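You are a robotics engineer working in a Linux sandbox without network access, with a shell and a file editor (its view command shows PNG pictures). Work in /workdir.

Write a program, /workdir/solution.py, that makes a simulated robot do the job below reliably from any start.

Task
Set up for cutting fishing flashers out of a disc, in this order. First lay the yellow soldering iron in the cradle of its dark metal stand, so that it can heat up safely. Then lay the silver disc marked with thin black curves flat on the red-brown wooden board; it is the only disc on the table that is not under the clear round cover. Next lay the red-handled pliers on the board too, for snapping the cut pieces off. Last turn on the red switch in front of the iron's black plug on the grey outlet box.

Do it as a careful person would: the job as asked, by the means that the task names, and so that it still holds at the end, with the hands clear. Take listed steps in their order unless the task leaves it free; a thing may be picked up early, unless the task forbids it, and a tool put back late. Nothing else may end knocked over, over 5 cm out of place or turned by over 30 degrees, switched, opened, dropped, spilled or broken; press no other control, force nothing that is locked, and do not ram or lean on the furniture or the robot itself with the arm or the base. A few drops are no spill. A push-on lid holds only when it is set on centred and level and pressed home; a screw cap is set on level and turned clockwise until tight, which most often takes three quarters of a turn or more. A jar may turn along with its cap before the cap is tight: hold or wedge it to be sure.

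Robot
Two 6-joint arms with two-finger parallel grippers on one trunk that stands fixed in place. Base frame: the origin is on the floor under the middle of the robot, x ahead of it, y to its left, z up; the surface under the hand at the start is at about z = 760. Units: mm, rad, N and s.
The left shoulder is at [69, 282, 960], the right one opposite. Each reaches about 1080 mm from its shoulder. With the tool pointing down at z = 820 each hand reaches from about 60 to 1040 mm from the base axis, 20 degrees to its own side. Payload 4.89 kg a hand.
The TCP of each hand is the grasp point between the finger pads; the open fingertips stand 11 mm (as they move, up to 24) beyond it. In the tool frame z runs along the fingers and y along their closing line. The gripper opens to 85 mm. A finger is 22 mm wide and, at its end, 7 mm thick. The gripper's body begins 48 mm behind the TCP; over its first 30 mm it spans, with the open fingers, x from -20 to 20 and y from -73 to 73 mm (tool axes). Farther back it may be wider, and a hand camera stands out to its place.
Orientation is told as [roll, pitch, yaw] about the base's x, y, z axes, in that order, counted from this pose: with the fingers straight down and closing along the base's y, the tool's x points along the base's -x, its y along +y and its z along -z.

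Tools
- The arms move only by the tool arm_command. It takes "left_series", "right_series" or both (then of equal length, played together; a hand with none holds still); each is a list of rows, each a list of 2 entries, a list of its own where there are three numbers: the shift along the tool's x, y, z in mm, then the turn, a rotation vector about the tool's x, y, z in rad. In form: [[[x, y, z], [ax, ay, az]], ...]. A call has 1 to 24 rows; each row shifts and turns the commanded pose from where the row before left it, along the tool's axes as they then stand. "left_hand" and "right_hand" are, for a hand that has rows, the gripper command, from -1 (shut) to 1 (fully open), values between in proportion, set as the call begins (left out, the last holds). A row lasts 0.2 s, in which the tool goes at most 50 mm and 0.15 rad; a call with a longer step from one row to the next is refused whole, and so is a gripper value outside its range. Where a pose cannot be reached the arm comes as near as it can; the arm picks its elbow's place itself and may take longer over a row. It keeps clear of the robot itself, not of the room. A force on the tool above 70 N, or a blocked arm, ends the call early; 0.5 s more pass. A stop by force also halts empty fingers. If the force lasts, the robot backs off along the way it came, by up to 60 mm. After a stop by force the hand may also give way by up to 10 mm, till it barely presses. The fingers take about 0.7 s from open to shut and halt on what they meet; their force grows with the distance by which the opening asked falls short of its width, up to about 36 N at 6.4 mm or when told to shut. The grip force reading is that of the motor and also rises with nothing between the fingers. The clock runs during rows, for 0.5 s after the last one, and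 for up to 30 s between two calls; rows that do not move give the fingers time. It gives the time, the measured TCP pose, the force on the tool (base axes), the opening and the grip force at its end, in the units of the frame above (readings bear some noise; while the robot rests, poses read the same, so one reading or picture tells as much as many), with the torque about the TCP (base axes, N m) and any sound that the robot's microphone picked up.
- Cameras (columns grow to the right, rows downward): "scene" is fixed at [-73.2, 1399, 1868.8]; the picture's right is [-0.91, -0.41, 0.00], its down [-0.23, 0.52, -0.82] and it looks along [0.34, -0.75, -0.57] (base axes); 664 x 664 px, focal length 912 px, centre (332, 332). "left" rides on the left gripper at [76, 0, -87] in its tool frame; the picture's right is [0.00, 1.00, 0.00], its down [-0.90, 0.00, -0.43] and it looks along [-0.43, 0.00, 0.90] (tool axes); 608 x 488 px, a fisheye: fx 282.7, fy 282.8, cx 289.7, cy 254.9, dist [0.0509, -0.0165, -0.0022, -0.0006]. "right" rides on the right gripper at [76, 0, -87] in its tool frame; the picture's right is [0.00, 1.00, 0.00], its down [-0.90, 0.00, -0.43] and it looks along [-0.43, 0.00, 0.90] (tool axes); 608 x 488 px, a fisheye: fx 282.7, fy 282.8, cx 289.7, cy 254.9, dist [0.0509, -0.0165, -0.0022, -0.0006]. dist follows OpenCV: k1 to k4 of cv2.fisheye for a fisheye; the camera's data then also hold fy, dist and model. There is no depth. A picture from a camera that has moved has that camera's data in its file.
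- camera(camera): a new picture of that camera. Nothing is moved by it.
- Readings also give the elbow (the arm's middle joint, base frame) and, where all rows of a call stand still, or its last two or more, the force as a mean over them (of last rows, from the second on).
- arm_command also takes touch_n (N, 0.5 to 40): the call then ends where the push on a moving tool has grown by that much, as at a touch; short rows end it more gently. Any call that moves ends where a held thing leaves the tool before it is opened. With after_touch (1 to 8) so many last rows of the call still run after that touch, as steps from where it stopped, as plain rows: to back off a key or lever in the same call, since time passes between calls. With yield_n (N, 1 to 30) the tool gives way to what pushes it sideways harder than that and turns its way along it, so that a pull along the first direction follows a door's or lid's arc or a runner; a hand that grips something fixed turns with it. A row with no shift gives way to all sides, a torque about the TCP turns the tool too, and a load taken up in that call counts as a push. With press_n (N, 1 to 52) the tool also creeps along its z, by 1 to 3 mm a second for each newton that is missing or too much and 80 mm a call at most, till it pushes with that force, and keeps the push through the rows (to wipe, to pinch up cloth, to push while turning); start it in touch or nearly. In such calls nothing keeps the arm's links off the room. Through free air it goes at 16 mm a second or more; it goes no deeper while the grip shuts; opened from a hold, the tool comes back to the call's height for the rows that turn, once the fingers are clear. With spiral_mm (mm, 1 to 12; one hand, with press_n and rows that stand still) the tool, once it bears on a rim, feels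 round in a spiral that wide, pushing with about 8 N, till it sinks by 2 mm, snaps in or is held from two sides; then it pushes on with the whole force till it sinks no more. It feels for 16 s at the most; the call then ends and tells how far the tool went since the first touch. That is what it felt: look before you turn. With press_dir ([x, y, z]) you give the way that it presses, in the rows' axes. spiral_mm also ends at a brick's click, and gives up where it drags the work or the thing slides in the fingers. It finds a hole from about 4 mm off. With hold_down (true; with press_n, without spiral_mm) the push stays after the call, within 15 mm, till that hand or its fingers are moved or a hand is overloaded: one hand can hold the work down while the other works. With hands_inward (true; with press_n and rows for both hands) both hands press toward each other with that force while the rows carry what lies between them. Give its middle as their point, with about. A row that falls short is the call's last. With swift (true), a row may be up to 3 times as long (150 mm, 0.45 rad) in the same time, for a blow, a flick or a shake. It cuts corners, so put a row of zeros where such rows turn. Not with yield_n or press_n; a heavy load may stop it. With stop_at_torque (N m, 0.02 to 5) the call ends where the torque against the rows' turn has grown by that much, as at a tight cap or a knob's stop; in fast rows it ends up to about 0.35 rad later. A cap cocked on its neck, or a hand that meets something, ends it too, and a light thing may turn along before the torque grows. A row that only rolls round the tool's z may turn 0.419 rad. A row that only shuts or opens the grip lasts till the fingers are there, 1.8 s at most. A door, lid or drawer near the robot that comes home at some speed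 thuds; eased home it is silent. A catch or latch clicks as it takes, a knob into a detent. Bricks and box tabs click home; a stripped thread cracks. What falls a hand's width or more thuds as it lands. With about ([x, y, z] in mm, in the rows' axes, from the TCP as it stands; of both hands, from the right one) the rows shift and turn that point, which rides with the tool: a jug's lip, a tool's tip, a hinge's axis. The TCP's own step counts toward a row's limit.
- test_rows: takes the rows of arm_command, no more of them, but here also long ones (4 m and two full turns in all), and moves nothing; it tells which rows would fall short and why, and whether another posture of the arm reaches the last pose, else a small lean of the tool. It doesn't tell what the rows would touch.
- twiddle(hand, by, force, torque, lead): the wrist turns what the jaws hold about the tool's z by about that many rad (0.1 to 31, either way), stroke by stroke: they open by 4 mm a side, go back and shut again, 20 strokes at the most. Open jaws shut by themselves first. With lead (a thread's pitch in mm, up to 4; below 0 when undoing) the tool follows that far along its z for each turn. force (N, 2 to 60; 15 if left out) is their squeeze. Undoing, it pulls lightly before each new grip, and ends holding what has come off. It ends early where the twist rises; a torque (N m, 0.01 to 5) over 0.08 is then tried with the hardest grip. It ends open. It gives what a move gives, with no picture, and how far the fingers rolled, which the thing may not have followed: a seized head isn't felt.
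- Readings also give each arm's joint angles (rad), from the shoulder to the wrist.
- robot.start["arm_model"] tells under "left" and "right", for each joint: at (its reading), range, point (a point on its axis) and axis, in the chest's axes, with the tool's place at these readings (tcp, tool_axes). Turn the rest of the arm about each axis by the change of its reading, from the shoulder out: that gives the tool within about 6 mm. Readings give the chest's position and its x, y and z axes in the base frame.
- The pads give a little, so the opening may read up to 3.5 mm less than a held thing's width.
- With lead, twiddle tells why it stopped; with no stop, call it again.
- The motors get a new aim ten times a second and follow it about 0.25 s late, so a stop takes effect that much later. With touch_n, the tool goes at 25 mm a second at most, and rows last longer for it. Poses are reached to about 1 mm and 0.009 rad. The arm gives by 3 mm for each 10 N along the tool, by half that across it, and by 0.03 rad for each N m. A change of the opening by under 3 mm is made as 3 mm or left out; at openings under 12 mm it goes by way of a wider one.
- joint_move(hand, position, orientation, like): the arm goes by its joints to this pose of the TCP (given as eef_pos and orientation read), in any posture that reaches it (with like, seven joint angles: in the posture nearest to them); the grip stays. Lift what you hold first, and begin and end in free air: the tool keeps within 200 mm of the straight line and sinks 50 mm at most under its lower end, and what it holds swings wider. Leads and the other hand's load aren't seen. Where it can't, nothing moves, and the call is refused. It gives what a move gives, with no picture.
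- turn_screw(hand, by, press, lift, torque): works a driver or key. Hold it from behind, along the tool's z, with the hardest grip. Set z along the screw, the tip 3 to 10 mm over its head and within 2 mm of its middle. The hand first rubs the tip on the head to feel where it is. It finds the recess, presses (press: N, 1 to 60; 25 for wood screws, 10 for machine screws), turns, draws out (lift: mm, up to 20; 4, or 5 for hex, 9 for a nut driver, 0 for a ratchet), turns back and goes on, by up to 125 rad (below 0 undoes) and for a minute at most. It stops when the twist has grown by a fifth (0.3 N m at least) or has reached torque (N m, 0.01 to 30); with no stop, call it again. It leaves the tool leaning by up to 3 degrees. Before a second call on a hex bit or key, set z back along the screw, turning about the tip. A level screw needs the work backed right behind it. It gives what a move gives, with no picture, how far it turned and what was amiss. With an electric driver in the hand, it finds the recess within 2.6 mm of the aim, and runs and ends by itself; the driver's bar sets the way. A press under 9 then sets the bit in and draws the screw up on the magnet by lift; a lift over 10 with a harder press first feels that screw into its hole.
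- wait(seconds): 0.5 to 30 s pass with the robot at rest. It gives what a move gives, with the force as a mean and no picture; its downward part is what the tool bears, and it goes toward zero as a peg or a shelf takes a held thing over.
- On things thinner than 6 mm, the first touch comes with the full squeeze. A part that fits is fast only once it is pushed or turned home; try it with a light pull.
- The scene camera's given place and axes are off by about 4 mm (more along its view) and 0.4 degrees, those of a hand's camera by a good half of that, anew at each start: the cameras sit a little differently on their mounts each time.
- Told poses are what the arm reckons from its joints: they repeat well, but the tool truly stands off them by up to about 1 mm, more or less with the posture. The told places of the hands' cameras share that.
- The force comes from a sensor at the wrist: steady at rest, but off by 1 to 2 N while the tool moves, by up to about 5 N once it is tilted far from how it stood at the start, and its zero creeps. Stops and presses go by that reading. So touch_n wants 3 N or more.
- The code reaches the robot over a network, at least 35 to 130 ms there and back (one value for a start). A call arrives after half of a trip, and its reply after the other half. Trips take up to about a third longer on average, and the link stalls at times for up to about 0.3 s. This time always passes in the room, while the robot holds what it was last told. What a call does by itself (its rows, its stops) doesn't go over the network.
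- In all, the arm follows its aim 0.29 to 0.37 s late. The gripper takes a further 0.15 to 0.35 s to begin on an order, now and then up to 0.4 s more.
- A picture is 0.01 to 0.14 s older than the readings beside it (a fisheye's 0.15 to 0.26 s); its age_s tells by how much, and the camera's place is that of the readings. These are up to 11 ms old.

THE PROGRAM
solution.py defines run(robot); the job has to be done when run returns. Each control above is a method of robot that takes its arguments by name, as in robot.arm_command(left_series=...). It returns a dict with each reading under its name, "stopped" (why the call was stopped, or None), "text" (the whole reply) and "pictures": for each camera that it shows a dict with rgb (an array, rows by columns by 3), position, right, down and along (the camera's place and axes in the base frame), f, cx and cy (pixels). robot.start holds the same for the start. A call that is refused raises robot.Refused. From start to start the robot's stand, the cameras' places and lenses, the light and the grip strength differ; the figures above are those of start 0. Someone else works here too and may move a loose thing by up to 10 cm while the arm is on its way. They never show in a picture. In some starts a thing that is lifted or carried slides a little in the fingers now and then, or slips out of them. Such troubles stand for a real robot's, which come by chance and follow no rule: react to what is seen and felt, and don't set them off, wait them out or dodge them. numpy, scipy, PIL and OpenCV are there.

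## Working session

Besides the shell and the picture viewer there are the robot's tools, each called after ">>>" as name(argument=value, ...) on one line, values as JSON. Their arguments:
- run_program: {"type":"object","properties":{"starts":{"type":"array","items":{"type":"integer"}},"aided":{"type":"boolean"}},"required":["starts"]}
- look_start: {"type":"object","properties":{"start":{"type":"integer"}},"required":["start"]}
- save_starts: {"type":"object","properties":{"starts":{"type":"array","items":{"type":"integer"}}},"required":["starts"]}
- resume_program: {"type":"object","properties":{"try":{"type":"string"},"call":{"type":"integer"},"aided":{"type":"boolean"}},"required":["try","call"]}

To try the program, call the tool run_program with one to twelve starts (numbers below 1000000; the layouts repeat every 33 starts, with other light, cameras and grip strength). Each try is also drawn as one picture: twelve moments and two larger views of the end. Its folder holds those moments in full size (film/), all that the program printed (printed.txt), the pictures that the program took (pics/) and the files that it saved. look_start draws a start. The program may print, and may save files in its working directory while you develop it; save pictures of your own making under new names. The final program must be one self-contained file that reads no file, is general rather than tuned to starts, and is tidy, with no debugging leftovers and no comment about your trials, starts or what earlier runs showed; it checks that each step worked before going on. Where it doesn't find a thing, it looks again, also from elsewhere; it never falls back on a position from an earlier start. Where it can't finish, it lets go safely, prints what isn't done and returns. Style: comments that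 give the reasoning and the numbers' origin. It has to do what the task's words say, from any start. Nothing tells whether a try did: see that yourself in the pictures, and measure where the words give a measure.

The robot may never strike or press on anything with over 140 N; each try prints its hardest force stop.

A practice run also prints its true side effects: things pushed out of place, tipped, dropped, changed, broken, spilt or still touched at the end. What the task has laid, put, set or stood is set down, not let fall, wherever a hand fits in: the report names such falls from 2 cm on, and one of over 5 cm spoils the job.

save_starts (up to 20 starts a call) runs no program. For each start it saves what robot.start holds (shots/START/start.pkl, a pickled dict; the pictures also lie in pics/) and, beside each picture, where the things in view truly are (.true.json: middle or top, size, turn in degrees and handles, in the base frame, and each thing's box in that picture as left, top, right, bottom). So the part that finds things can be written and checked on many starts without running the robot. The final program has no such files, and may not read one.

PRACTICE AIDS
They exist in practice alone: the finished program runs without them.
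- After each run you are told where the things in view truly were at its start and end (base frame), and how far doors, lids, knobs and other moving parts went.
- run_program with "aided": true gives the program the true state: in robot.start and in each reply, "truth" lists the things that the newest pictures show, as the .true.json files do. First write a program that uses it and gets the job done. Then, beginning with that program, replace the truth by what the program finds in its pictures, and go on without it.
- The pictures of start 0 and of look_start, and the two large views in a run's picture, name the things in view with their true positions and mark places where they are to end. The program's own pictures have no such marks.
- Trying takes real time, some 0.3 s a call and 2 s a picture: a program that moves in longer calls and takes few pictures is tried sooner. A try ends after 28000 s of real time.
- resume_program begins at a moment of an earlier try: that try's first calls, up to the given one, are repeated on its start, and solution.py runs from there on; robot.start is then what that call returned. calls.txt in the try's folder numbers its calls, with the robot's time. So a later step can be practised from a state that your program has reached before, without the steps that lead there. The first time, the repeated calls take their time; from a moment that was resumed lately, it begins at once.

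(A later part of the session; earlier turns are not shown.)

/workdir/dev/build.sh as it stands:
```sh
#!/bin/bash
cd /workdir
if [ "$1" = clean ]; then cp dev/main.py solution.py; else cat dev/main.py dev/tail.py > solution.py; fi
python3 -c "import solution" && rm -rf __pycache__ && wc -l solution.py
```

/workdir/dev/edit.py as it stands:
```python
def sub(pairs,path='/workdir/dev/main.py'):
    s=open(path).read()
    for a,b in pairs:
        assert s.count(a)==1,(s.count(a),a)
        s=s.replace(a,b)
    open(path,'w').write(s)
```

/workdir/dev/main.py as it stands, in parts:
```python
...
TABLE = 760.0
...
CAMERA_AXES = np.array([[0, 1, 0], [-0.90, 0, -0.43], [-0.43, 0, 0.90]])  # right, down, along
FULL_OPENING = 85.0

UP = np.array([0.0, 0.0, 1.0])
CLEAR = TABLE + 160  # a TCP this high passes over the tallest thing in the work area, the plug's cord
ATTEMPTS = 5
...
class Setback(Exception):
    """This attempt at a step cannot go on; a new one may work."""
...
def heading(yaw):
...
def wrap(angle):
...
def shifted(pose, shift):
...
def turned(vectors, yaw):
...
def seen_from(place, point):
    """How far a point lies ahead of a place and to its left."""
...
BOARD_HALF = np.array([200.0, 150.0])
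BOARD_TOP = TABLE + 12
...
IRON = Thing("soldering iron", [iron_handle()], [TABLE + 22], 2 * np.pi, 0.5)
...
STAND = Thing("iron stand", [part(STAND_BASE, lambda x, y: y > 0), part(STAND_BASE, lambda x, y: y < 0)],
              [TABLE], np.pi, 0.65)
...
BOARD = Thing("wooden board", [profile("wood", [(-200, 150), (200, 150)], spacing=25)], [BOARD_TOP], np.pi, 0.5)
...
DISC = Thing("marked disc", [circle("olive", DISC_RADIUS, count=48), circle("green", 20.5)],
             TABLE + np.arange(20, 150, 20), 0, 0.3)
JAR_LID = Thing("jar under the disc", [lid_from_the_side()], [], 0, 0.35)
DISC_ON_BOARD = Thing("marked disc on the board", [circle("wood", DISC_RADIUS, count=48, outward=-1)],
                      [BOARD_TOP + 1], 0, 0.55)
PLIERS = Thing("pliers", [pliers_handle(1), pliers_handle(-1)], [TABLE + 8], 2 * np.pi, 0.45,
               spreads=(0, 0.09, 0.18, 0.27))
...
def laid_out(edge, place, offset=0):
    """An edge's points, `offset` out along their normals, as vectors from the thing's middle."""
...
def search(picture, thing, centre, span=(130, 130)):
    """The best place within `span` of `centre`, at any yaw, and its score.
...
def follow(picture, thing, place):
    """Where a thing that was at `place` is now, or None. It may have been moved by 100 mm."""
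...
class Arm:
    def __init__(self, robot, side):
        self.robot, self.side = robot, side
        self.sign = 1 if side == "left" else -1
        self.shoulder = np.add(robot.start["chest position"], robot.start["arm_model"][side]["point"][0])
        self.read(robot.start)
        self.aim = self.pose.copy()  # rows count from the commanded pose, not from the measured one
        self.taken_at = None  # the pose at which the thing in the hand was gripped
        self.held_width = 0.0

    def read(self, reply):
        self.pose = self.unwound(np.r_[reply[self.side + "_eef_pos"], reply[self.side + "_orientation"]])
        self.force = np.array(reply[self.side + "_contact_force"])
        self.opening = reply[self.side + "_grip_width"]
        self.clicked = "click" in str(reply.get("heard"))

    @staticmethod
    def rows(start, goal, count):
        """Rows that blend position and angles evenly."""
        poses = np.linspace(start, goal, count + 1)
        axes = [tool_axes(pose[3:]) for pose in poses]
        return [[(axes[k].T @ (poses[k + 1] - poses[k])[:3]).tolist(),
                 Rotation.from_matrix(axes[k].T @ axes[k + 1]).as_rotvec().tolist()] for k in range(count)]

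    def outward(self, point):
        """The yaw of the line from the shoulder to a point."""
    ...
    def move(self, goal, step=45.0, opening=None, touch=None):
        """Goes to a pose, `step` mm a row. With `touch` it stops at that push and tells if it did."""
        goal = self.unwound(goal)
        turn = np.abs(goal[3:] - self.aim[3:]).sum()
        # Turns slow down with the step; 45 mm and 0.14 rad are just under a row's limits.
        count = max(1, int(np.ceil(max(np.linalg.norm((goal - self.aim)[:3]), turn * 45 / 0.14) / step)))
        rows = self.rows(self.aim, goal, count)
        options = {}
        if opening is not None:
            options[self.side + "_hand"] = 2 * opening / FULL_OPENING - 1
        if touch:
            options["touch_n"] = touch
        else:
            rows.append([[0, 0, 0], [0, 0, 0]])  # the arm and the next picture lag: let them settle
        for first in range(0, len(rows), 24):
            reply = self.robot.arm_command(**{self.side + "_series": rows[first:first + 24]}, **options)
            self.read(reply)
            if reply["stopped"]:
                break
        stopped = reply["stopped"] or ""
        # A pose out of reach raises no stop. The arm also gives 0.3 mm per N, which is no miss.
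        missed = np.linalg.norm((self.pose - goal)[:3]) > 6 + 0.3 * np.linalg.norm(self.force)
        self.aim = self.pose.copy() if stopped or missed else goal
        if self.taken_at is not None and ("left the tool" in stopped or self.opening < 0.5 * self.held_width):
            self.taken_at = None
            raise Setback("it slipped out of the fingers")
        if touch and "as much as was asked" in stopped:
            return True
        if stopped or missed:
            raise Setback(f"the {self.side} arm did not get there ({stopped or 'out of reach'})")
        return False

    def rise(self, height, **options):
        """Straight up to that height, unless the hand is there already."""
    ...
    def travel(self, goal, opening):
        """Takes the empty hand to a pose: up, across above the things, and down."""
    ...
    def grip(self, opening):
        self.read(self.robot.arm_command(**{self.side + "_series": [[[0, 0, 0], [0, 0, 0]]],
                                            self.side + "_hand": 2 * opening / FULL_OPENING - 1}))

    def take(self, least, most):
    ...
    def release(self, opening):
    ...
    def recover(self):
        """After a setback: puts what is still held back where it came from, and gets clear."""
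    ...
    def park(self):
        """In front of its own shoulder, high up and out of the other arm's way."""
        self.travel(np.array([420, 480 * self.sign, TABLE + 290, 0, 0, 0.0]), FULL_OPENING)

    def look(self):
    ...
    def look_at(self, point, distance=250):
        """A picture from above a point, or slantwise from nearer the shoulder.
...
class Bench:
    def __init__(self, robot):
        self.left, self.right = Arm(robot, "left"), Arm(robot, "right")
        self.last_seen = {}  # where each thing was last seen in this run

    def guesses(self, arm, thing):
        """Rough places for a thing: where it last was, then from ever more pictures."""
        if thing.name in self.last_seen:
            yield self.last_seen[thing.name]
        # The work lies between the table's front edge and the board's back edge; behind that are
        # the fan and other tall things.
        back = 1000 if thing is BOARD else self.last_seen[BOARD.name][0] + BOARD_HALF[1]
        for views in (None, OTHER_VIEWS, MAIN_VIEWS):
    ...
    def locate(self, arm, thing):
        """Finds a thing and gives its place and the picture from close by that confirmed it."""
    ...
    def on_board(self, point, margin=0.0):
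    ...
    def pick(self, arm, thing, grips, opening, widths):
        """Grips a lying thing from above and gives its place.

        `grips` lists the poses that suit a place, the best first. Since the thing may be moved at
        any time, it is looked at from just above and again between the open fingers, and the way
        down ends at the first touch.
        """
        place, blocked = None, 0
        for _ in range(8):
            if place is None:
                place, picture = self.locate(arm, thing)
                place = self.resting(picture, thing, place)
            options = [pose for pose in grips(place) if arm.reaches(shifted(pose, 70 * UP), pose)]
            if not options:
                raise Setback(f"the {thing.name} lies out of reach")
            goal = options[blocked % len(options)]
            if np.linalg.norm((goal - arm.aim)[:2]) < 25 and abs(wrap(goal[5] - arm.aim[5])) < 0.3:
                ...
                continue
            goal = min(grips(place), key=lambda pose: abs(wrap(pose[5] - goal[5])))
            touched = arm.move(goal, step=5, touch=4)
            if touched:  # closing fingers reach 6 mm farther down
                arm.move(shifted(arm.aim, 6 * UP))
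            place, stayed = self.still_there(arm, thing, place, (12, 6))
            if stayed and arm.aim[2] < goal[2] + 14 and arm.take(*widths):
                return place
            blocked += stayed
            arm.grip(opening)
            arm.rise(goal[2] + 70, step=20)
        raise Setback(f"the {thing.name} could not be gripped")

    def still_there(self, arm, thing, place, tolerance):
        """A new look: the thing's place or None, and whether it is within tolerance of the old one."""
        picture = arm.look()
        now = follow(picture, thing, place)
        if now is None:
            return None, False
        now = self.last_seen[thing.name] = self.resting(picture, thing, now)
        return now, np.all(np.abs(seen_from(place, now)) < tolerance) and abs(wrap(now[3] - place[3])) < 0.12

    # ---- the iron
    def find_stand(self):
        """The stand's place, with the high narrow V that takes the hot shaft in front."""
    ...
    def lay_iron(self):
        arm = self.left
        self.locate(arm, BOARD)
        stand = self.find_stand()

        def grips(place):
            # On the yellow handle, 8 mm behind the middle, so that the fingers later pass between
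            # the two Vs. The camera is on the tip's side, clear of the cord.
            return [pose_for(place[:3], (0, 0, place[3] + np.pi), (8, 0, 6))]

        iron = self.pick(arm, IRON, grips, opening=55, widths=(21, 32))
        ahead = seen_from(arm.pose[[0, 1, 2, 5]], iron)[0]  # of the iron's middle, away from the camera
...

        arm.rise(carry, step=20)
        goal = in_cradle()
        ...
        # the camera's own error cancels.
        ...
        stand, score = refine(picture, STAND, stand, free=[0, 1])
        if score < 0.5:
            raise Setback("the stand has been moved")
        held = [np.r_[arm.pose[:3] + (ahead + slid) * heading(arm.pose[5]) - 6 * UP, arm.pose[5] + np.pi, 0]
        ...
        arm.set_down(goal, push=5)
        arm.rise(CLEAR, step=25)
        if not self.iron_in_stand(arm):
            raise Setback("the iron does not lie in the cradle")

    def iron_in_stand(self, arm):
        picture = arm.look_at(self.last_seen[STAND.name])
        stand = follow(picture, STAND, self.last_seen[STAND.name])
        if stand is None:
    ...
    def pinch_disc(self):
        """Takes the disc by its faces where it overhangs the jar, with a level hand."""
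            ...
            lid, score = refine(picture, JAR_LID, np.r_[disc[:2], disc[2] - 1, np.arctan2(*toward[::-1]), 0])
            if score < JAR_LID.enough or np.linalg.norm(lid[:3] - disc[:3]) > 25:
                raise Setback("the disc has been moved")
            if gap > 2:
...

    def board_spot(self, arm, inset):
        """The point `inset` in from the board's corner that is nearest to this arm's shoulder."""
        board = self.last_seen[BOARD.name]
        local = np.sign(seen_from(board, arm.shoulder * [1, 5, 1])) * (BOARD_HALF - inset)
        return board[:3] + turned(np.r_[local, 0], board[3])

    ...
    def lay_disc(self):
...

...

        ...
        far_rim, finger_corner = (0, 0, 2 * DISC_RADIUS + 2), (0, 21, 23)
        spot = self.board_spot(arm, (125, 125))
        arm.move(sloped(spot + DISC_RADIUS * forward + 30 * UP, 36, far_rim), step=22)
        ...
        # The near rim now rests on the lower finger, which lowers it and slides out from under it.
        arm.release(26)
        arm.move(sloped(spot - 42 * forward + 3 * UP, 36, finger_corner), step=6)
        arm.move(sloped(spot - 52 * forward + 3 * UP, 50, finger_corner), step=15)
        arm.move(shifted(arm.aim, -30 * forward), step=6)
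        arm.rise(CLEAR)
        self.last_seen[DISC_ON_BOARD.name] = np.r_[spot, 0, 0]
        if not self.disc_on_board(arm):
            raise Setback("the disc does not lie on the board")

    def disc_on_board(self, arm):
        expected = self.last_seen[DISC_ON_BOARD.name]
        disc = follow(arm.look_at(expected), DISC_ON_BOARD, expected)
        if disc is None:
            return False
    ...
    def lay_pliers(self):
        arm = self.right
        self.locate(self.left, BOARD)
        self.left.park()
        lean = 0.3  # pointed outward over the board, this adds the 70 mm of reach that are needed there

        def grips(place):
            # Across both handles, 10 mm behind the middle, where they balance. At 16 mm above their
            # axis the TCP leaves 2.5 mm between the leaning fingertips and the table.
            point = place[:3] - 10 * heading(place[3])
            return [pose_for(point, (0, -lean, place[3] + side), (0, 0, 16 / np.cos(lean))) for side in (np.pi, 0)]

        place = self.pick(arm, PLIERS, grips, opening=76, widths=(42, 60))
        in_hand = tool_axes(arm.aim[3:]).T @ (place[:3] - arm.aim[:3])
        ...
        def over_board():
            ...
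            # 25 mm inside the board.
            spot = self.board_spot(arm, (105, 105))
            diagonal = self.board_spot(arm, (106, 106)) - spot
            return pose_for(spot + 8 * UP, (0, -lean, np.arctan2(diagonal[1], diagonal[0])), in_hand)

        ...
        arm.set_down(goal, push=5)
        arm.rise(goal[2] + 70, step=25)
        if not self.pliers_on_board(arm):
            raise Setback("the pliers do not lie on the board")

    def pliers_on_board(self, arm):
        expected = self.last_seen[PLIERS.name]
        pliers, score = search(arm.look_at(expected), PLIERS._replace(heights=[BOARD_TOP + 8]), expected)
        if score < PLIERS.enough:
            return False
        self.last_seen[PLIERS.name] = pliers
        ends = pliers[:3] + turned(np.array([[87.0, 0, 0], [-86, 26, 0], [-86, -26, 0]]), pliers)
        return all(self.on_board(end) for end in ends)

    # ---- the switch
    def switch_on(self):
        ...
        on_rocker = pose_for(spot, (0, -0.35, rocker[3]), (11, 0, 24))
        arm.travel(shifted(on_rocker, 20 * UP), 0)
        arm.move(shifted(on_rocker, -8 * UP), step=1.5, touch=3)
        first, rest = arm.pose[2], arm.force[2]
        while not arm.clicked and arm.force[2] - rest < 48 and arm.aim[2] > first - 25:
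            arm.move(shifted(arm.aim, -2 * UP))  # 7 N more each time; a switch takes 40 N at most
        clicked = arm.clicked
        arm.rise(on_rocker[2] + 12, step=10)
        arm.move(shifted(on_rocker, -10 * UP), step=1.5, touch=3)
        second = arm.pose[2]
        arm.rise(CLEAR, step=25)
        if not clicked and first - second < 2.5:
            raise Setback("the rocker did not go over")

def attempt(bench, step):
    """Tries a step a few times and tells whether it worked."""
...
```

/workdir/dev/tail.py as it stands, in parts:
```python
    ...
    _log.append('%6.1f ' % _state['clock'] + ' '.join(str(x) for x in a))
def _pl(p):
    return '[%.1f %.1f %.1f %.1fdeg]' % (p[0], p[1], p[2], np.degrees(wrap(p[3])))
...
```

View /workdir/out/a.png

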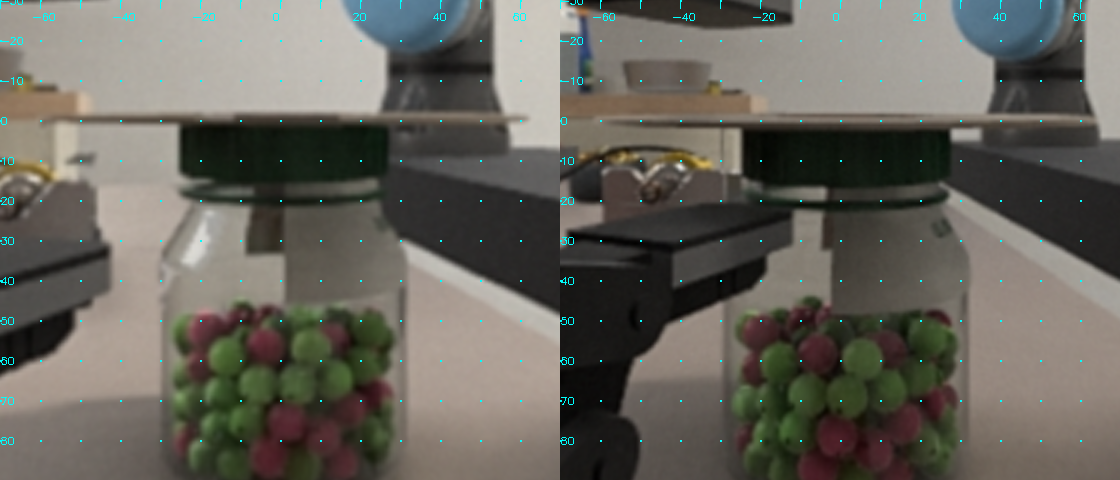

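```bash
cd /workdir && cat > /tmp/e.py <<'E'
import sys,re; sys.path.insert(0,'/workdir/dev')
from edit import sub
sub([
('''        self.read(robot.start)
        self.aim = self.pose.copy()  # rows count from the commanded pose, not from the measured one
''','''        self.clicks = 0
        self.read(robot.start)
'''),
('''        self.clicked = "click" in str(reply.get("heard"))''','''        self.clicks += "click" in str(reply.get("heard"))'''),
('''        rows = self.rows(self.aim, goal, count)
''','''        rows = self.rows(self.aim, goal, count)
        load = np.linalg.norm(self.force)
'''),
('''        missed = np.linalg.norm((self.pose - goal)[:3]) > 6 + 0.3 * np.linalg.norm(self.force)
        self.aim = self.pose.copy() if stopped or missed else goal
''','''        missed = np.linalg.norm((self.pose - goal)[:3]) > 8 + 0.3 * max(load, np.linalg.norm(self.force))
'''),
('''            if score < JAR_LID.enough or np.linalg.norm(lid[:3] - disc[:3]) > 25:
''','''            # Its distance follows only from its apparent size, and so is less sure than its bearing.
            if score < JAR_LID.enough or np.any(np.abs(seen_from(lid, disc)) > (30, 10)):
'''),
('''        if score < 0.5:
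            raise Setback("the stand has been moved")''','''        if score < 0.35:  # iron and fingers hide much of it
            raise Setback("the stand has been moved")'''),
('''            blocked += stayed
''','''            blocked += stayed and touched  # something lies in a finger's way: try the next grip
'''),
('''        return now, np.all(np.abs(seen_from(place, now)) < tolerance) and abs(wrap(now[3] - place[3])) < 0.12
''','''        return now, np.all(np.abs(seen_from(place, now)) < tolerance) and np.all(np.abs(wrap(now - place)[3:]) < 0.12)
'''),
('''            # Across both handles, 10 mm behind the middle, where they balance. At 16 mm above their
            # axis the TCP leaves 2.5 mm between the leaning fingertips and the table.
            point = place[:3] - 10 * heading(place[3])
''','''            # Across both handles, 10 mm behind the middle, where they balance. Wide open, they fit
            # between the fingers only 30 mm nearer the hinge; that grip shuts them, proves too
            # narrow and is taken anew. At 16 mm above their axis the TCP leaves 2.5 mm between the
            # leaning fingertips and the table.
            point = place[:3] + (30 * np.clip((place[4] - 0.05) / 0.18, 0, 1) - 10) * heading(place[3])
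'''),
("opening=76, widths=(42, 60))","opening=80, widths=(47, 60))"),
('''        ends = pliers[:3] + turned(np.array([[87.0, 0, 0], [-86, 26, 0], [-86, -26, 0]]), pliers)
        return all(self.on_board(end) for end in ends)
''','''        outline = np.vstack([87 * heading(pliers[3]), *(laid_out(edge, pliers) for edge in PLIERS.edges)])
        return all(self.on_board(point) for point in pliers[:3] + outline)
'''),
('''        arm.travel(shifted(on_rocker, 20 * UP), 0)
''','''        arm.travel(shifted(on_rocker, 20 * UP), 0)
        clicks = arm.clicks
'''),
('''        while not arm.clicked and arm.force[2] - rest < 48 and arm.aim[2] > first - 25:
            arm.move(shifted(arm.aim, -2 * UP))  # 7 N more each time; a switch takes 40 N at most
        clicked = arm.clicked
        arm.rise(on_rocker[2] + 12, step=10)
''','''        while arm.clicks == clicks and arm.force[2] - rest < 48 and arm.pose[2] > first - 8:
            arm.move(shifted(arm.pose, -2 * UP))  # 7 N more each time; a switch takes 40 N at most
        arm.move(shifted(arm.pose, 25 * UP), step=10)
'''),
('''        if not clicked and first - second < 2.5:''','''        if arm.clicks == clicks and first - second < 2.5:'''),
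])
s=open('/workdir/dev/main.py').read()
s=re.sub(r'\.aim\b','.pose',s)
open('/workdir/dev/main.py','w').write(s)
E
python3 /tmp/e.py && grep -n "aim" dev/main.py; sed -i 's/def _pl(p):/def _pl(p):\n    if p[4]: return "[%.1f %.1f %.1f %.1fdeg sp%.2f]" % (p[0], p[1], p[2], np.degrees(wrap(p[3])), p[4])/' dev/tail.py; dev/build.sh
```

```text
866 solution.py
```

>>> run_program(starts=[1])

```text
start 1: the program ran to its end; ended at 187 s after 106 calls; force stops 0; side effects: none; picture: runs/013_start1/film.png
truly, at the start (base frame, mm): soldering iron middle [662.0, 103.0, 782.0], turned -90.0 degrees; iron stand cradle top [450.0, -10.0, 784.0], turned -90.0 degrees; marked disc middle [360.0, 270.0, 847.0], turned -90.0 degrees; teak board middle [650.0, 335.0, 766.0], turned -90.0 degrees; pliers middle [573.0, -393.0, 768.0], turned -72.0 degrees; first outlet switch middle [701.0, -247.0, 802.0], turned to -14.0 degrees (shut -14.0, open 14.0); brass wool middle [555.0, -215.0, 785.0], turned -70.0 degrees; tip cleaner pot middle [555.0, -215.0, 779.0], turned -70.0 degrees; bead jar lid middle [360.0, 270.0, 839.0], turned -90.0 degrees; second outlet switch middle [701.0, -350.0, 802.0], turned to -14.0 degrees (shut -14.0, open 14.0); soldering iron plug middle [775.0, -247.0, 827.0], turned -90.0 degrees; fume fan plug middle [775.0, -350.0, 827.0], turned -90.0 degrees; bead jar middle [360.0, 270.0, 801.0], turned -90.0 degrees; third outlet switch middle [701.0, -453.0, 802.0], turned to -14.0 degrees (shut -14.0, open 14.0); iron stand middle [450.0, 0.0, 787.0], turned -90.0 degrees; dusty carbon filter middle [869.0, 310.0, 854.0], turned -90.0 degrees
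truly, at the end (base frame, mm): soldering iron middle [450.0, -14.0, 801.0], turned -90.0 degrees; iron stand cradle top [450.0, -10.0, 784.0], turned -90.0 degrees; marked disc middle [623.0, 400.0, 773.0], turned -75.0 degrees; teak board middle [650.0, 335.0, 766.0], turned -90.0 degrees; pliers middle [596.0, 241.0, 780.0], turned -135.0 degrees; first outlet switch middle [703.0, -247.0, 802.0], turned to 14.0 degrees (shut -14.0, open 14.0); bead jar lid middle [360.0, 270.0, 839.0], turned -90.0 degrees; bead jar middle [360.0, 270.0, 801.0], turned -90.0 degrees; steel dish middle [565.0, 650.0, 771.0], turned -87.0 degrees; pierced flasher leaf middle [566.0, 650.0, 765.0], turned -85.0 degrees; third outlet switch middle [701.0, -453.0, 802.0], turned to -14.0 degrees (shut -14.0, open 14.0); second outlet switch middle [701.0, -350.0, 802.0], turned to -14.0 degrees (shut -14.0, open 14.0); brass wool middle [555.0, -215.0, 785.0], turned -70.0 degrees; tip cleaner pot middle [555.0, -215.0, 779.0], turned -70.0 degrees; spindle cover middle [715.0, 635.0, 788.0], turned -90.0 degrees; spoilt leaf middle [389.0, 800.0, 765.0], turned 103.0 degrees
truly, parts that move: first outlet switch turns from -14 (shut) to 14 (open) degrees: -14 at the start, -14 to 14 on the way, 14 at the end; second outlet switch turns from -14 (shut) to 14 (open) degrees: -14 at the start, -14 to -14 on the way, -14 at the end; third outlet switch turns from -14 (shut) to 14 (open) degrees: -14 at the start, -14 to -14 on the way, -14 at the end; fume fan switch turns from -14 (shut) to 14 (open) degrees: -14 at the start, -14 to -14 on the way, -14 at the end
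All done.
```

```bash
cd /workdir && cat runs/013_start1/log.txt | cut -c1-190 | awk '$1>95'
```

```text
  95.3 L move [ 691.5  333.6 1105. ] [0. 0. 0.] {'opening': 85.0} err [ 0.7 -0.4 -0.3] F [-0.1  0.5 -0.2] w 85.2 el 1.29  
  95.3 L PICTURE 16 w 85.2
  95.3   search wooden board 130 [649.0 333.5 772.0 89.8deg] s=0.99
  98.0 L move [ 420.  480. 1050.] [0. 0. 0.] {'opening': 85.0} err [-0.9 -1.2 -0.5] F [ 0.3  0.1 -0.2] w 85.2 el 2.10  
 100.7 R move [ 711.8 -270.  1129.8] [  0.  -11.5   0. ] {'opening': 85.0} err [ 0.2  0.5 -0. ] F [ 0.1 -0.8 -0.5] w 85.2 el 1.34  
 100.7 R PICTURE 17 w 85.2
 102.5 R move [ 557.2 -270.  1099.6] [ 0.  11.5  0. ] {'opening': 85.0} err [ 0.2 -0.7  0.1] F [0.5 0.  0. ] w 85.2 el 1.50  
 102.5 R PICTURE 18 w 85.2
 102.5   search pliers 420 [579.0 -396.2 768.0 -72.7deg sp0.00] s=0.88
 102.5   search pliers 420 [581.0 -396.9 768.0 -71.8deg sp0.01] s=0.91
 124.2 R move [ 637.  -396.9  931. ] [0. 0. 0.] {'opening': 85.0} err [ 0.1 -0.2 -0.3] F [ 0.1 -0.3 -0.3] w 85.2 el 1.80  
 124.2 R PICTURE 19 w 85.2
 124.2   search pliers 130 [581.0 -393.4 768.0 -71.9deg sp0.01] s=0.96
 124.2   refine pliers [581.0 -393.4 768.0 -71.9deg sp0.01] -> [580.9 -393.4 768.0 -71.9deg sp0.01] s=0.96
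 129.6 R move [ 579.3 -388.6  920. ] [  0.  -17.2 468.1] {'opening': 80} err [ 0.1 -0.4 -0.5] F [ 0.6 -0.3 -0.1] w 80.4 el 1.90  
 131.2 R move [ 579.3 -388.6  854. ] [  0.  -17.2 468.1] {} err [-0.   0.7  0.3] F [ 0.2 -1.1  0.6] w 80.4 el 1.97  
 131.2 R PICTURE 20 w 80.4
 131.2   refine pliers [580.9 -393.4 768.0 -71.9deg sp0.01] -> [580.8 -387.7 768.0 -72.1deg sp0.01] s=0.96
 131.2   refine pliers [580.8 -387.7 768.0 -72.1deg sp0.01] -> [580.8 -387.7 768.0 -72.0deg sp0.01] s=0.96
 135.4 R move [ 579.3 -382.9  784. ] [  0.  -17.2 468. ] {'step': 5, 'touch': 4} err [ 0.2 -0.1 -0.5] F [-0.2 -0.4  0.1] w 80.4 el 2.03  
 135.4 R PICTURE 21 w 80.4
 135.4   refine pliers [580.8 -387.7 768.0 -72.0deg sp0.01] -> [579.9 -386.2 768.0 -72.4deg sp0.02] s=0.94
 135.4   refine pliers [579.9 -386.2 768.0 -72.4deg sp0.02] -> [580.0 -386.1 768.0 -72.3deg sp0.02] s=0.94
 138.1 R grip 0 -> 52.0 F [ 0.  -0.6  0.2] 
 140.0 R move [ 579.2 -383.2  875. ] [  0.1 -17.1 107.7] {'step': 20} err [ 0.1  0.  -0.5] F [ 0.1 -0.6 -2.5] w 52.0 el 1.96  
 145.1 R move [605.9 240.7 875. ] [  0.  -17.2  44.8] {'step': 30} err [-0.4 -0.1  0.9] F [-0.3 -1.2 -1.9] w 52.0 el 1.14  
 145.1 R PICTURE 22 w 52.0
 145.1   match wooden board 0.69
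 146.8 R move [605.9 240.7 831. ] [  0.  -17.2  44.8] {'step': 15} err [ 0.9 -0.3 -0. ] F [-0.5 -0.2 -1.4] w 52.0 el 1.16  
 148.5 R move [605.9 240.7 811. ] [  0.  -17.2  44.8] {'step': 5, 'touch': 5} err [-0.3  0.  -0.3] F [-1.1 -0.4 -1.4] w 52.0 el 1.17  
 151.3 R move [605.9 240.7 788. ] [  0.  -17.2  44.8] {'step': 2, 'touch': 5} err [0.1 0.5 8. ] F [-0.3 -0.7 -1.3] w 52.0 el 1.17  stopped in row 12 (right hand): the force on the tool chang
 152.6 R grip 72.0 -> 72.0 F [-0.2 -0.4  0.3] 
 154.2 R move [606.  241.2 866. ] [  0.1 -17.1  44.7] {'step': 25} err [-0.2 -0.9 -0.3] F [ 0.  -0.4 -0.1] w 72.0 el 1.15  
 154.2   unreachable [661.9 240.7 943.    0.    0.    0. ]
 155.6 R move [605.8 240.3 920. ] [  0.1 -17.2  44.7] {} err [ 0.2  0.  -0.4] F [-0.3  0.   0.1] w 72.0 el 1.10  
 156.9 R move [612.  248.  964.5] [  0.  -14.3  50.4] {'opening': 85.0} err [-0.6 -0.3  1. ] F [ 0.2 -0.2  0.3] w 85.2 el 0.93  
 156.9 R PICTURE 23 w 85.2
 156.9   search pliers 130 [603.7 234.8 780.0 -134.7deg sp0.01] s=0.86
 156.9   search switch in front of the black plug 420 [699.0 -250.9 806.0 -0.0deg] s=0.76
 156.9   search switch in front of the black plug 420 [699.0 -251.1 806.0 0.3deg] s=0.77
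 165.1 R move [ 755.  -251.1  969. ] [0. 0. 0.] {'opening': 85.0} err [ 2.5  0.8 -0.7] F [0.  0.1 0. ] w 85.2 el 1.28  
 165.1 R PICTURE 24 w 85.2
 165.1   search switch in front of the black plug 130 [700.0 -249.2 806.0 0.0deg] s=0.74
 167.7 R move [ 711.6 -249.2  920. ] [  0.  -20.1   0. ] {'opening': 0} err [ 0.   1.1 -0.1] F [-0.4 -0.7  0.1] w 0.0 el 1.80  
 169.0 R move [ 711.6 -249.2  852.3] [  0.  -20.1   0. ] {} err [-0.5 -0.5 -0. ] F [-0.3 -0.1  0.8] w 0.0 el 1.85  
 172.7 R move [ 711.6 -249.2  824.3] [  0.  -20.1   0. ] {'step': 1.5, 'touch': 3} err [ 0.  -0.8  9.9] F [-0.3 -0.1  1. ] w 0.0 el 1.86  stopped in row 15 (right hand): the force on the too
 173.8 R move [ 711.6 -250.   832.2] [  0.1 -20.1   0.2] {} err [0.1 0.  1.9] F [-0.6 -0.3  4.2] w 0.0 el 1.86  
 174.9 R move [ 711.7 -250.   832.1] [  0.1 -20.2   0.2] {} err [1.1 0.  0.4] F [ 1.9 -0.5  5.1] w 0.0 el 1.86  
 176.0 R move [ 712.8 -250.   830.5] [  0.1 -20.4   0.2] {} err [-0.8  0.  -0.2] F [ 0.5 -0.8  5. ] w 0.0 el 1.86 click 
 177.5 R move [ 712.  -250.   855.3] [  0.1 -20.2   0.2] {'step': 10} err [-0.6  0.4 -2.3] F [-0.3  0.  -0.1] w 0.0 el 1.85  
 181.6 R move [ 711.6 -249.2  822.3] [  0.  -20.1   0. ] {'step': 1.5, 'touch': 3} err [ 0.3 -0.4  8. ] F [-0.4  0.   1.1] w 0.0 el 1.86  stopped in row 18 (right hand): the force on the too
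 183.3 R move [ 711.9 -249.6  920. ] [  0.1 -20.1  -0.3] {'step': 25} err [-0.5  0.   0.4] F [ 0.2 -0.3 -0.2] w 0.0 el 1.80  
 184.4 L move [ 420.  480. 1050.] [0. 0. 0.] {'opening': 85.0} err [ 0.5 -0.3 -0.5] F [0.  0.3 0.2] w 85.2 el 2.10  
 187.2 R move [ 420. -480. 1050.] [0. 0. 0.] {'opening': 85.0} err [1.2 1.3 1.6] F [0.1 0.  0.1] w 85.2 el 2.09  
```

View /workdir/runs/013_start1/film.png

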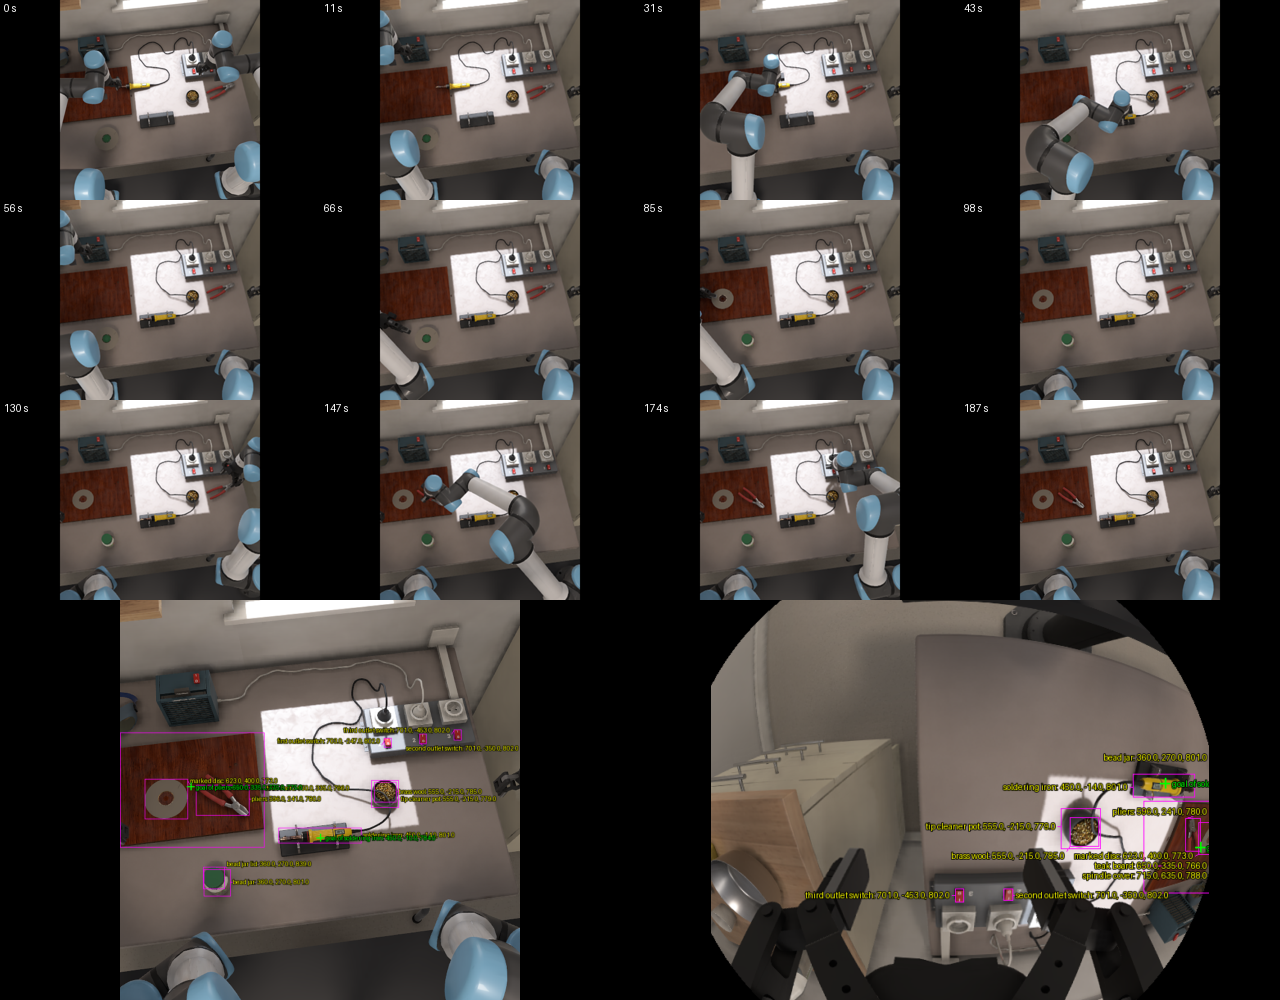

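```bash
cd /workdir
cat > /tmp/e.py <<'E'
import sys,re; sys.path.insert(0,'/workdir/dev')
from edit import sub
sub([
('''    @staticmethod
    def rows(start, goal, count):''','''    def command(self, rows, opening=None, touch=None):
        """Plays up to 24 rows and gives the reason for a stop, if there was one."""
        options = {self.side + "_series": rows}
        if opening is not None:
            options[self.side + "_hand"] = 2 * opening / FULL_OPENING - 1
        if touch:
            options["touch_n"] = touch
        try:
            reply = self.robot.arm_command(**options)
        except self.robot.Refused as refusal:
            raise Setback(f"a move was refused ({refusal})") from refusal
        self.read(reply)
        return reply["stopped"] or ""

    @staticmethod
    def rows(start, goal, count):'''),
('''        options = {}
        if opening is not None:
            options[self.side + "_hand"] = 2 * opening / FULL_OPENING - 1
        if touch:
            options["touch_n"] = touch
        else:
            rows.append([[0, 0, 0], [0, 0, 0]])  # the arm and the next picture lag: let them settle
        for first in range(0, len(rows), 24):
            reply = self.robot.arm_command(**{self.side + "_series": rows[first:first + 24]}, **options)
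            self.read(reply)
            if reply["stopped"]:
                break
        stopped = reply["stopped"] or ""
''','''        if not touch:
            rows.append(STILL)  # the arm and the next picture lag: let them settle
        stopped = ""
        while rows and not stopped:
            stopped, rows = self.command(rows[:24], opening, touch), rows[24:]
'''),
('''        self.read(self.robot.arm_command(**{self.side + "_series": [[[0, 0, 0], [0, 0, 0]]],
                                            self.side + "_hand": 2 * opening / FULL_OPENING - 1}))
''','''        self.command([STILL], opening)
'''),
('''FULL_OPENING = 85.0
''','''FULL_OPENING = 85.0
STILL = [[0, 0, 0], [0, 0, 0]]  # a row that does not move
'''),
('''        self.travel(np.array([420, 480 * self.sign, TABLE + 290, 0, 0, 0.0]), FULL_OPENING)
''','''        pose = np.array([420, 480 * self.sign, TABLE + 290, 0, 0, 0.0])
        if np.linalg.norm((pose - self.pose)[:3]) > 20:
            self.travel(pose, FULL_OPENING)
'''),
('''        self.last_seen = {}  # where each thing was last seen in this run
''','''        self.last_seen = {}  # where each thing was last seen in this run
        self.laid = set()  # the things that have been set down where they belong
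        self.switched = False

    def use(self, arm):
        """Gives this arm the room over the table."""
        (self.right if arm is self.left else self.left).park()
        return arm
'''),
('''        place, blocked = None, 0
''','''        self.laid.discard(thing.name)
        place, blocked = None, 0
'''),
('''        arm = self.left
        self.locate(arm, BOARD)
        stand = self.find_stand()''','''        arm = self.use(self.left)
        self.locate(arm, BOARD)
        stand = self.find_stand()'''),
('''        arm.rise(CLEAR, step=25)
        if not self.iron_in_stand(arm):
            raise Setback("the iron does not lie in the cradle")

    def iron_in_stand(self, arm):
        picture = arm.look_at(self.last_seen[STAND.name])
''','''        self.laid.add(IRON.name)
        self.last_seen[STAND.name] = stand
        arm.rise(CLEAR, step=25)

    def iron_in_stand(self):
        if IRON.name not in self.laid:
            return False
        picture = self.use(self.left).look_at(self.last_seen[STAND.name])
'''),
('''    def board_spot(self, arm, inset):
        """The point `inset` in from the board's corner that is nearest to this arm's shoulder."""
        board = self.last_seen[BOARD.name]
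        local = np.sign(seen_from(board, arm.shoulder * [1, 5, 1])) * (BOARD_HALF - inset)
''','''    def board_spot(self, side, inset):
        """The point `inset` in from both edges at the board's near left (1) or right (-1) corner."""
        board = self.last_seen[BOARD.name]
        local = np.sign(seen_from(board, board[:2] + [-1, side])) * (BOARD_HALF - inset)
'''),
('''        arm = self.left
        self.locate(arm, BOARD)
        self.pinch_disc()''','''        arm = self.use(self.left)
        self.locate(arm, BOARD)
        self.pinch_disc()'''),
("self.board_spot(arm, (125, 125))","self.board_spot(1, 120)"),
('''        arm.rise(CLEAR)
        self.last_seen[DISC_ON_BOARD.name] = np.r_[spot, 0, 0]
        if not self.disc_on_board(arm):
            raise Setback("the disc does not lie on the board")

    def disc_on_board(self, arm):
        expected = self.last_seen[DISC_ON_BOARD.name]
        disc = follow(arm.look_at(expected), DISC_ON_BOARD, expected)
''','''        arm.rise(CLEAR)

    def disc_on_board(self):
        if DISC.name not in self.laid:
            return False
        expected = self.last_seen[DISC_ON_BOARD.name]
        disc = follow(self.use(self.left).look_at(expected), DISC_ON_BOARD, expected)
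'''),
('''        arm.release(26)
''','''        arm.release(26)
        self.laid.add(DISC.name)
        self.last_seen[DISC_ON_BOARD.name] = np.r_[spot, 0, 0]
'''),
('''        arm = self.right
        self.locate(self.left, BOARD)
        self.left.park()
''','''        self.locate(self.use(self.left), BOARD)
        on_left = PLIERS.name in self.last_seen and self.last_seen[PLIERS.name][1] > 0
        arm = self.use(self.left if on_left else self.right)
'''),
('''            spot = self.board_spot(arm, (105, 105))
            diagonal = self.board_spot(arm, (106, 106)) - spot
''','''            spot = self.board_spot(-1, 105)
            diagonal = self.board_spot(-1, 106) - spot
'''),
('''        arm.rise(goal[2] + 70, step=25)
        if not self.pliers_on_board(arm):
            raise Setback("the pliers do not lie on the board")

    def pliers_on_board(self, arm):
        expected = self.last_seen[PLIERS.name]
        pliers, score = search(arm.look_at(expected), PLIERS._replace(heights=[BOARD_TOP + 8]), expected)
''','''        self.laid.add(PLIERS.name)
        arm.rise(CLEAR, step=25)

    def pliers_on_board(self):
        if PLIERS.name not in self.laid:
            return False
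        expected = self.last_seen[PLIERS.name]
        picture = self.use(self.left).look_at(expected)
        pliers, score = search(picture, PLIERS._replace(heights=[BOARD_TOP + 8]), expected)
'''),
('''        arm = self.right
        rocker, _ =''','''        arm = self.use(self.right)
        rocker, _ ='''),
('''        arm.rise(CLEAR, step=25)
        if arm.clicks == clicks and first - second < 2.5:
            raise Setback("the rocker did not go over")
''','''        self.switched = arm.clicks > clicks or first - second > 2.5
        arm.rise(CLEAR, step=25)
'''),
])
s=open('/workdir/dev/main.py').read()
s=s[:s.index('def attempt(bench, step):')]+'''# holds: tells whether the step's result is there; until it has been done, without looking.
Step = namedtuple("Step", "name do holds")


def ensure(bench, step):
    """Does a step until it holds, a few times at most, and tells whether it does."""
    for attempts_left in range(ATTEMPTS, -1, -1):
        try:
            if step.holds():
                return True
            if attempts_left:
                step.do()
        except Setback as setback:
            print(f"Setback while trying to {step.name}: {setback}.")
            bench.left.recover()
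            bench.right.recover()
    return False


def run(robot):
    bench = Bench(robot)
    laying = [Step("lay the iron in its stand", bench.lay_iron, bench.iron_in_stand),
              Step("lay the disc on the board", bench.lay_disc, bench.disc_on_board),
              Step("lay the pliers on the board", bench.lay_pliers, bench.pliers_on_board)]
    switching = Step("turn on the iron's switch", bench.switch_on, lambda: bench.switched)
    done = {step.name: False for step in (*laying, switching)}
    # The power goes on only after the earlier steps have been looked over once more.
    for step in (*laying, *laying[:2], switching):
        done[step.name] = ensure(bench, step)
        if not done[step.name]:
            break
    for arm in (bench.left, bench.right):
        with suppress(Setback):
            arm.park()
    missing = [name for name in done if not done[name]]
    print(f"Not done: {'; '.join(missing)}." if missing else "All done.")
'''
open('/workdir/dev/main.py','w').write(s)
E
python3 /tmp/e.py && dev/build.sh
```

```text
897 solution.py
```

>>> run_program(starts=[3,5,6])

```text
start 3: the program ran to its end; ended at 215 s after 112 calls; force stops 0; side effects: none; picture: runs/014_start3/film.png
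truly, at the start (base frame, mm): soldering iron middle [812.0, 53.0, 782.0], turned -90.0 degrees; iron stand cradle top [600.0, -60.0, 784.0], turned -90.0 degrees; marked disc middle [510.0, 220.0, 847.0], turned -90.0 degrees; teak board middle [800.0, 285.0, 766.0], turned -90.0 degrees; pliers middle [723.0, -443.0, 768.0], turned -72.0 degrees; first outlet switch middle [851.0, -297.0, 802.0], turned to -14.0 degrees (shut -14.0, open 14.0); bead jar lid middle [510.0, 220.0, 839.0], turned -90.0 degrees; bead jar middle [510.0, 220.0, 801.0], turned -90.0 degrees; brass wool middle [705.0, -265.0, 785.0], turned -70.0 degrees; tip cleaner pot middle [705.0, -265.0, 779.0], turned -70.0 degrees; second outlet switch middle [851.0, -400.0, 802.0], turned to -14.0 degrees (shut -14.0, open 14.0); soldering iron plug middle [925.0, -297.0, 827.0], turned -90.0 degrees; fume fan plug middle [925.0, -400.0, 827.0], turned -90.0 degrees; third outlet switch middle [851.0, -503.0, 802.0], turned to -14.0 degrees (shut -14.0, open 14.0); iron stand middle [600.0, -50.0, 787.0], turned -90.0 degrees
truly, at the end (base frame, mm): soldering iron middle [600.0, -54.0, 808.0], turned -90.0 degrees; iron stand cradle top [600.0, -60.0, 784.0], turned -90.0 degrees; marked disc middle [767.0, 357.0, 773.0], turned -75.0 degrees; teak board middle [800.0, 285.0, 766.0], turned -90.0 degrees; pliers middle [746.0, 194.0, 780.0], turned -136.0 degrees; first outlet switch middle [853.0, -297.0, 802.0], turned to 14.0 degrees (shut -14.0, open 14.0); bead jar lid middle [510.0, 220.0, 839.0], turned -90.0 degrees; bead jar middle [510.0, 220.0, 801.0], turned -90.0 degrees; steel dish middle [715.0, 600.0, 771.0], turned -87.0 degrees; pierced flasher leaf middle [716.0,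 600.0, 765.0], turned -85.0 degrees; brass wool middle [706.0, -266.0, 785.0], turned -71.0 degrees
truly, parts that move: first outlet switch turns from -14 (shut) to 14 (open) degrees: -14 at the start, -14 to 14 on the way, 14 at the end; second outlet switch turns from -14 (shut) to 14 (open) degrees: -14 at the start, -14 to -14 on the way, -14 at the end; third outlet switch turns from -14 (shut) to 14 (open) degrees: -14 at the start, -14 to -14 on the way, -14 at the end; fume fan switch turns from -14 (shut) to 14 (open) degrees: -14 at the start, -14 to -14 on the way, -14 at the end
All done.

start 5: the program ran to its end; ended at 214 s after 116 calls; force stops 0; side effects: none; picture: runs/014_start5/film.png
truly, at the start (base frame, mm): soldering iron middle [712.0, 203.0, 782.0], turned -90.0 degrees; iron stand cradle top [500.0, 90.0, 784.0], turned -90.0 degrees; marked disc middle [410.0, 370.0, 847.0], turned -90.0 degrees; teak board middle [700.0, 435.0, 766.0], turned -90.0 degrees; pliers middle [623.0, -293.0, 768.0], turned -72.0 degrees; first outlet switch middle [751.0, -147.0, 802.0], turned to -14.0 degrees (shut -14.0, open 14.0); brass wool middle [605.0, -115.0, 785.0], turned -70.0 degrees; tip cleaner pot middle [605.0, -115.0, 779.0], turned -70.0 degrees; soldering iron plug middle [825.0, -147.0, 827.0], turned -90.0 degrees; bead jar lid middle [410.0, 370.0, 839.0], turned -90.0 degrees; second outlet switch middle [751.0, -250.0, 802.0], turned to -14.0 degrees (shut -14.0, open 14.0); fume fan plug middle [825.0, -250.0, 827.0], turned -90.0 degrees; iron stand middle [500.0, 100.0, 787.0], turned -90.0 degrees; bead jar middle [410.0, 370.0, 801.0], turned -90.0 degrees; soldering iron cord middle [893.0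, -12.0, 784.0]; third outlet switch middle [751.0, -353.0, 802.0], turned to -14.0 degrees (shut -14.0, open 14.0)
truly, at the end (base frame, mm): soldering iron middle [500.0, 94.0, 807.0], turned -90.0 degrees; iron stand cradle top [500.0, 90.0, 784.0], turned -90.0 degrees; marked disc middle [667.0, 507.0, 773.0], turned -76.0 degrees; teak board middle [700.0, 435.0, 766.0], turned -90.0 degrees; pliers middle [651.0, 344.0, 780.0], turned -134.0 degrees; first outlet switch middle [753.0, -147.0, 802.0], turned to 14.0 degrees (shut -14.0, open 14.0); bead jar lid middle [410.0, 370.0, 839.0], turned -90.0 degrees; bead jar middle [410.0, 370.0, 801.0], turned -90.0 degrees; rinse bowl middle [676.0, -770.0, 901.0], turned -90.0 degrees; third outlet switch middle [751.0, -353.0, 802.0], turned to -14.0 degrees (shut -14.0, open 14.0); steel dish middle [615.0, 750.0, 771.0], turned -87.0 degrees; pierced flasher leaf middle [616.0, 750.0, 765.0], turned -85.0 degrees
truly, parts that move: first outlet switch turns from -14 (shut) to 14 (open) degrees: -14 at the start, -14 to 14 on the way, 14 at the end; second outlet switch turns from -14 (shut) to 14 (open) degrees: -14 at the start, -14 to -14 on the way, -14 at the end; third outlet switch turns from -14 (shut) to 14 (open) degrees: -14 at the start, -14 to -14 on the way, -14 at the end; fume fan switch turns from -14 (shut) to 14 (open) degrees: -14 at the start, -14 to -14 on the way, -14 at the end
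All done.

start 6: the program ran to its end; ended at 213 s after 111 calls; force stops 0; side effects: none; picture: runs/014_start6/film.png
truly, at the start (base frame, mm): soldering iron middle [712.0, 53.0, 782.0], turned -90.0 degrees; iron stand cradle top [500.0, -60.0, 784.0], turned -90.0 degrees; marked disc middle [410.0, 220.0, 847.0], turned -90.0 degrees; teak board middle [700.0, 285.0, 766.0], turned -90.0 degrees; pliers middle [623.0, -443.0, 768.0], turned -72.0 degrees; first outlet switch middle [751.0, -297.0, 802.0], turned to -14.0 degrees (shut -14.0, open 14.0); brass wool middle [605.0, -265.0, 785.0], turned -70.0 degrees; tip cleaner pot middle [605.0, -265.0, 779.0], turned -70.0 degrees; bead jar lid middle [410.0, 220.0, 839.0], turned -90.0 degrees; soldering iron plug middle [825.0, -297.0, 827.0], turned -90.0 degrees; bead jar middle [410.0, 220.0, 801.0], turned -90.0 degrees; second outlet switch middle [751.0, -400.0, 802.0], turned to -14.0 degrees (shut -14.0, open 14.0); iron stand middle [500.0, -50.0, 787.0], turned -90.0 degrees; fume fan plug middle [825.0, -400.0, 827.0], turned -90.0 degrees; third outlet switch middle [751.0, -503.0, 802.0], turned to -14.0 degrees (shut -14.0, open 14.0); soldering iron cord middle [893.0, -162.0, 784.0]
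truly, at the end (base frame, mm): soldering iron middle [500.0, -60.0, 801.0], turned -90.0 degrees; iron stand cradle top [500.0, -60.0, 784.0], turned -90.0 degrees; marked disc middle [666.0, 358.0, 773.0], turned -75.0 degrees; teak board middle [700.0, 285.0, 766.0], turned -90.0 degrees; pliers middle [647.0, 189.0, 780.0], turned -136.0 degrees; first outlet switch middle [753.0, -297.0, 802.0], turned to 14.0 degrees (shut -14.0, open 14.0); bead jar lid middle [410.0, 220.0, 839.0], turned -90.0 degrees; bead jar middle [410.0, 220.0, 801.0], turned -90.0 degrees; steel dish middle [615.0, 600.0, 771.0], turned -87.0 degrees; pierced flasher leaf middle [616.0, 600.0, 765.0], turned -85.0 degrees; brass wool middle [606.0, -266.0, 785.0], turned -72.0 degrees; tip cleaner pot middle [605.0, -265.0, 779.0], turned -70.0 degrees; third outlet switch middle [751.0, -503.0, 802.0], turned to -14.0 degrees (shut -14.0, open 14.0); second outlet switch middle [751.0, -400.0, 802.0], turned to -14.0 degrees (shut -14.0, open 14.0); rough flasher leaf middle [615.0, 734.0, 761.0], turned -70.0 degrees; spindle cover middle [765.0, 585.0, 788.0], turned -90.0 degrees
truly, parts that move: first outlet switch turns from -14 (shut) to 14 (open) degrees: -14 at the start, -14 to 14 on the way, 14 at the end; second outlet switch turns from -14 (shut) to 14 (open) degrees: -14 at the start, -14 to -14 on the way, -14 at the end; third outlet switch turns from -14 (shut) to 14 (open) degrees: -14 at the start, -14 to -14 on the way, -14 at the end; fume fan switch turns from -14 (shut) to 14 (open) degrees: -14 at the start, -14 to -14 on the way, -14 at the end
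All done.
```

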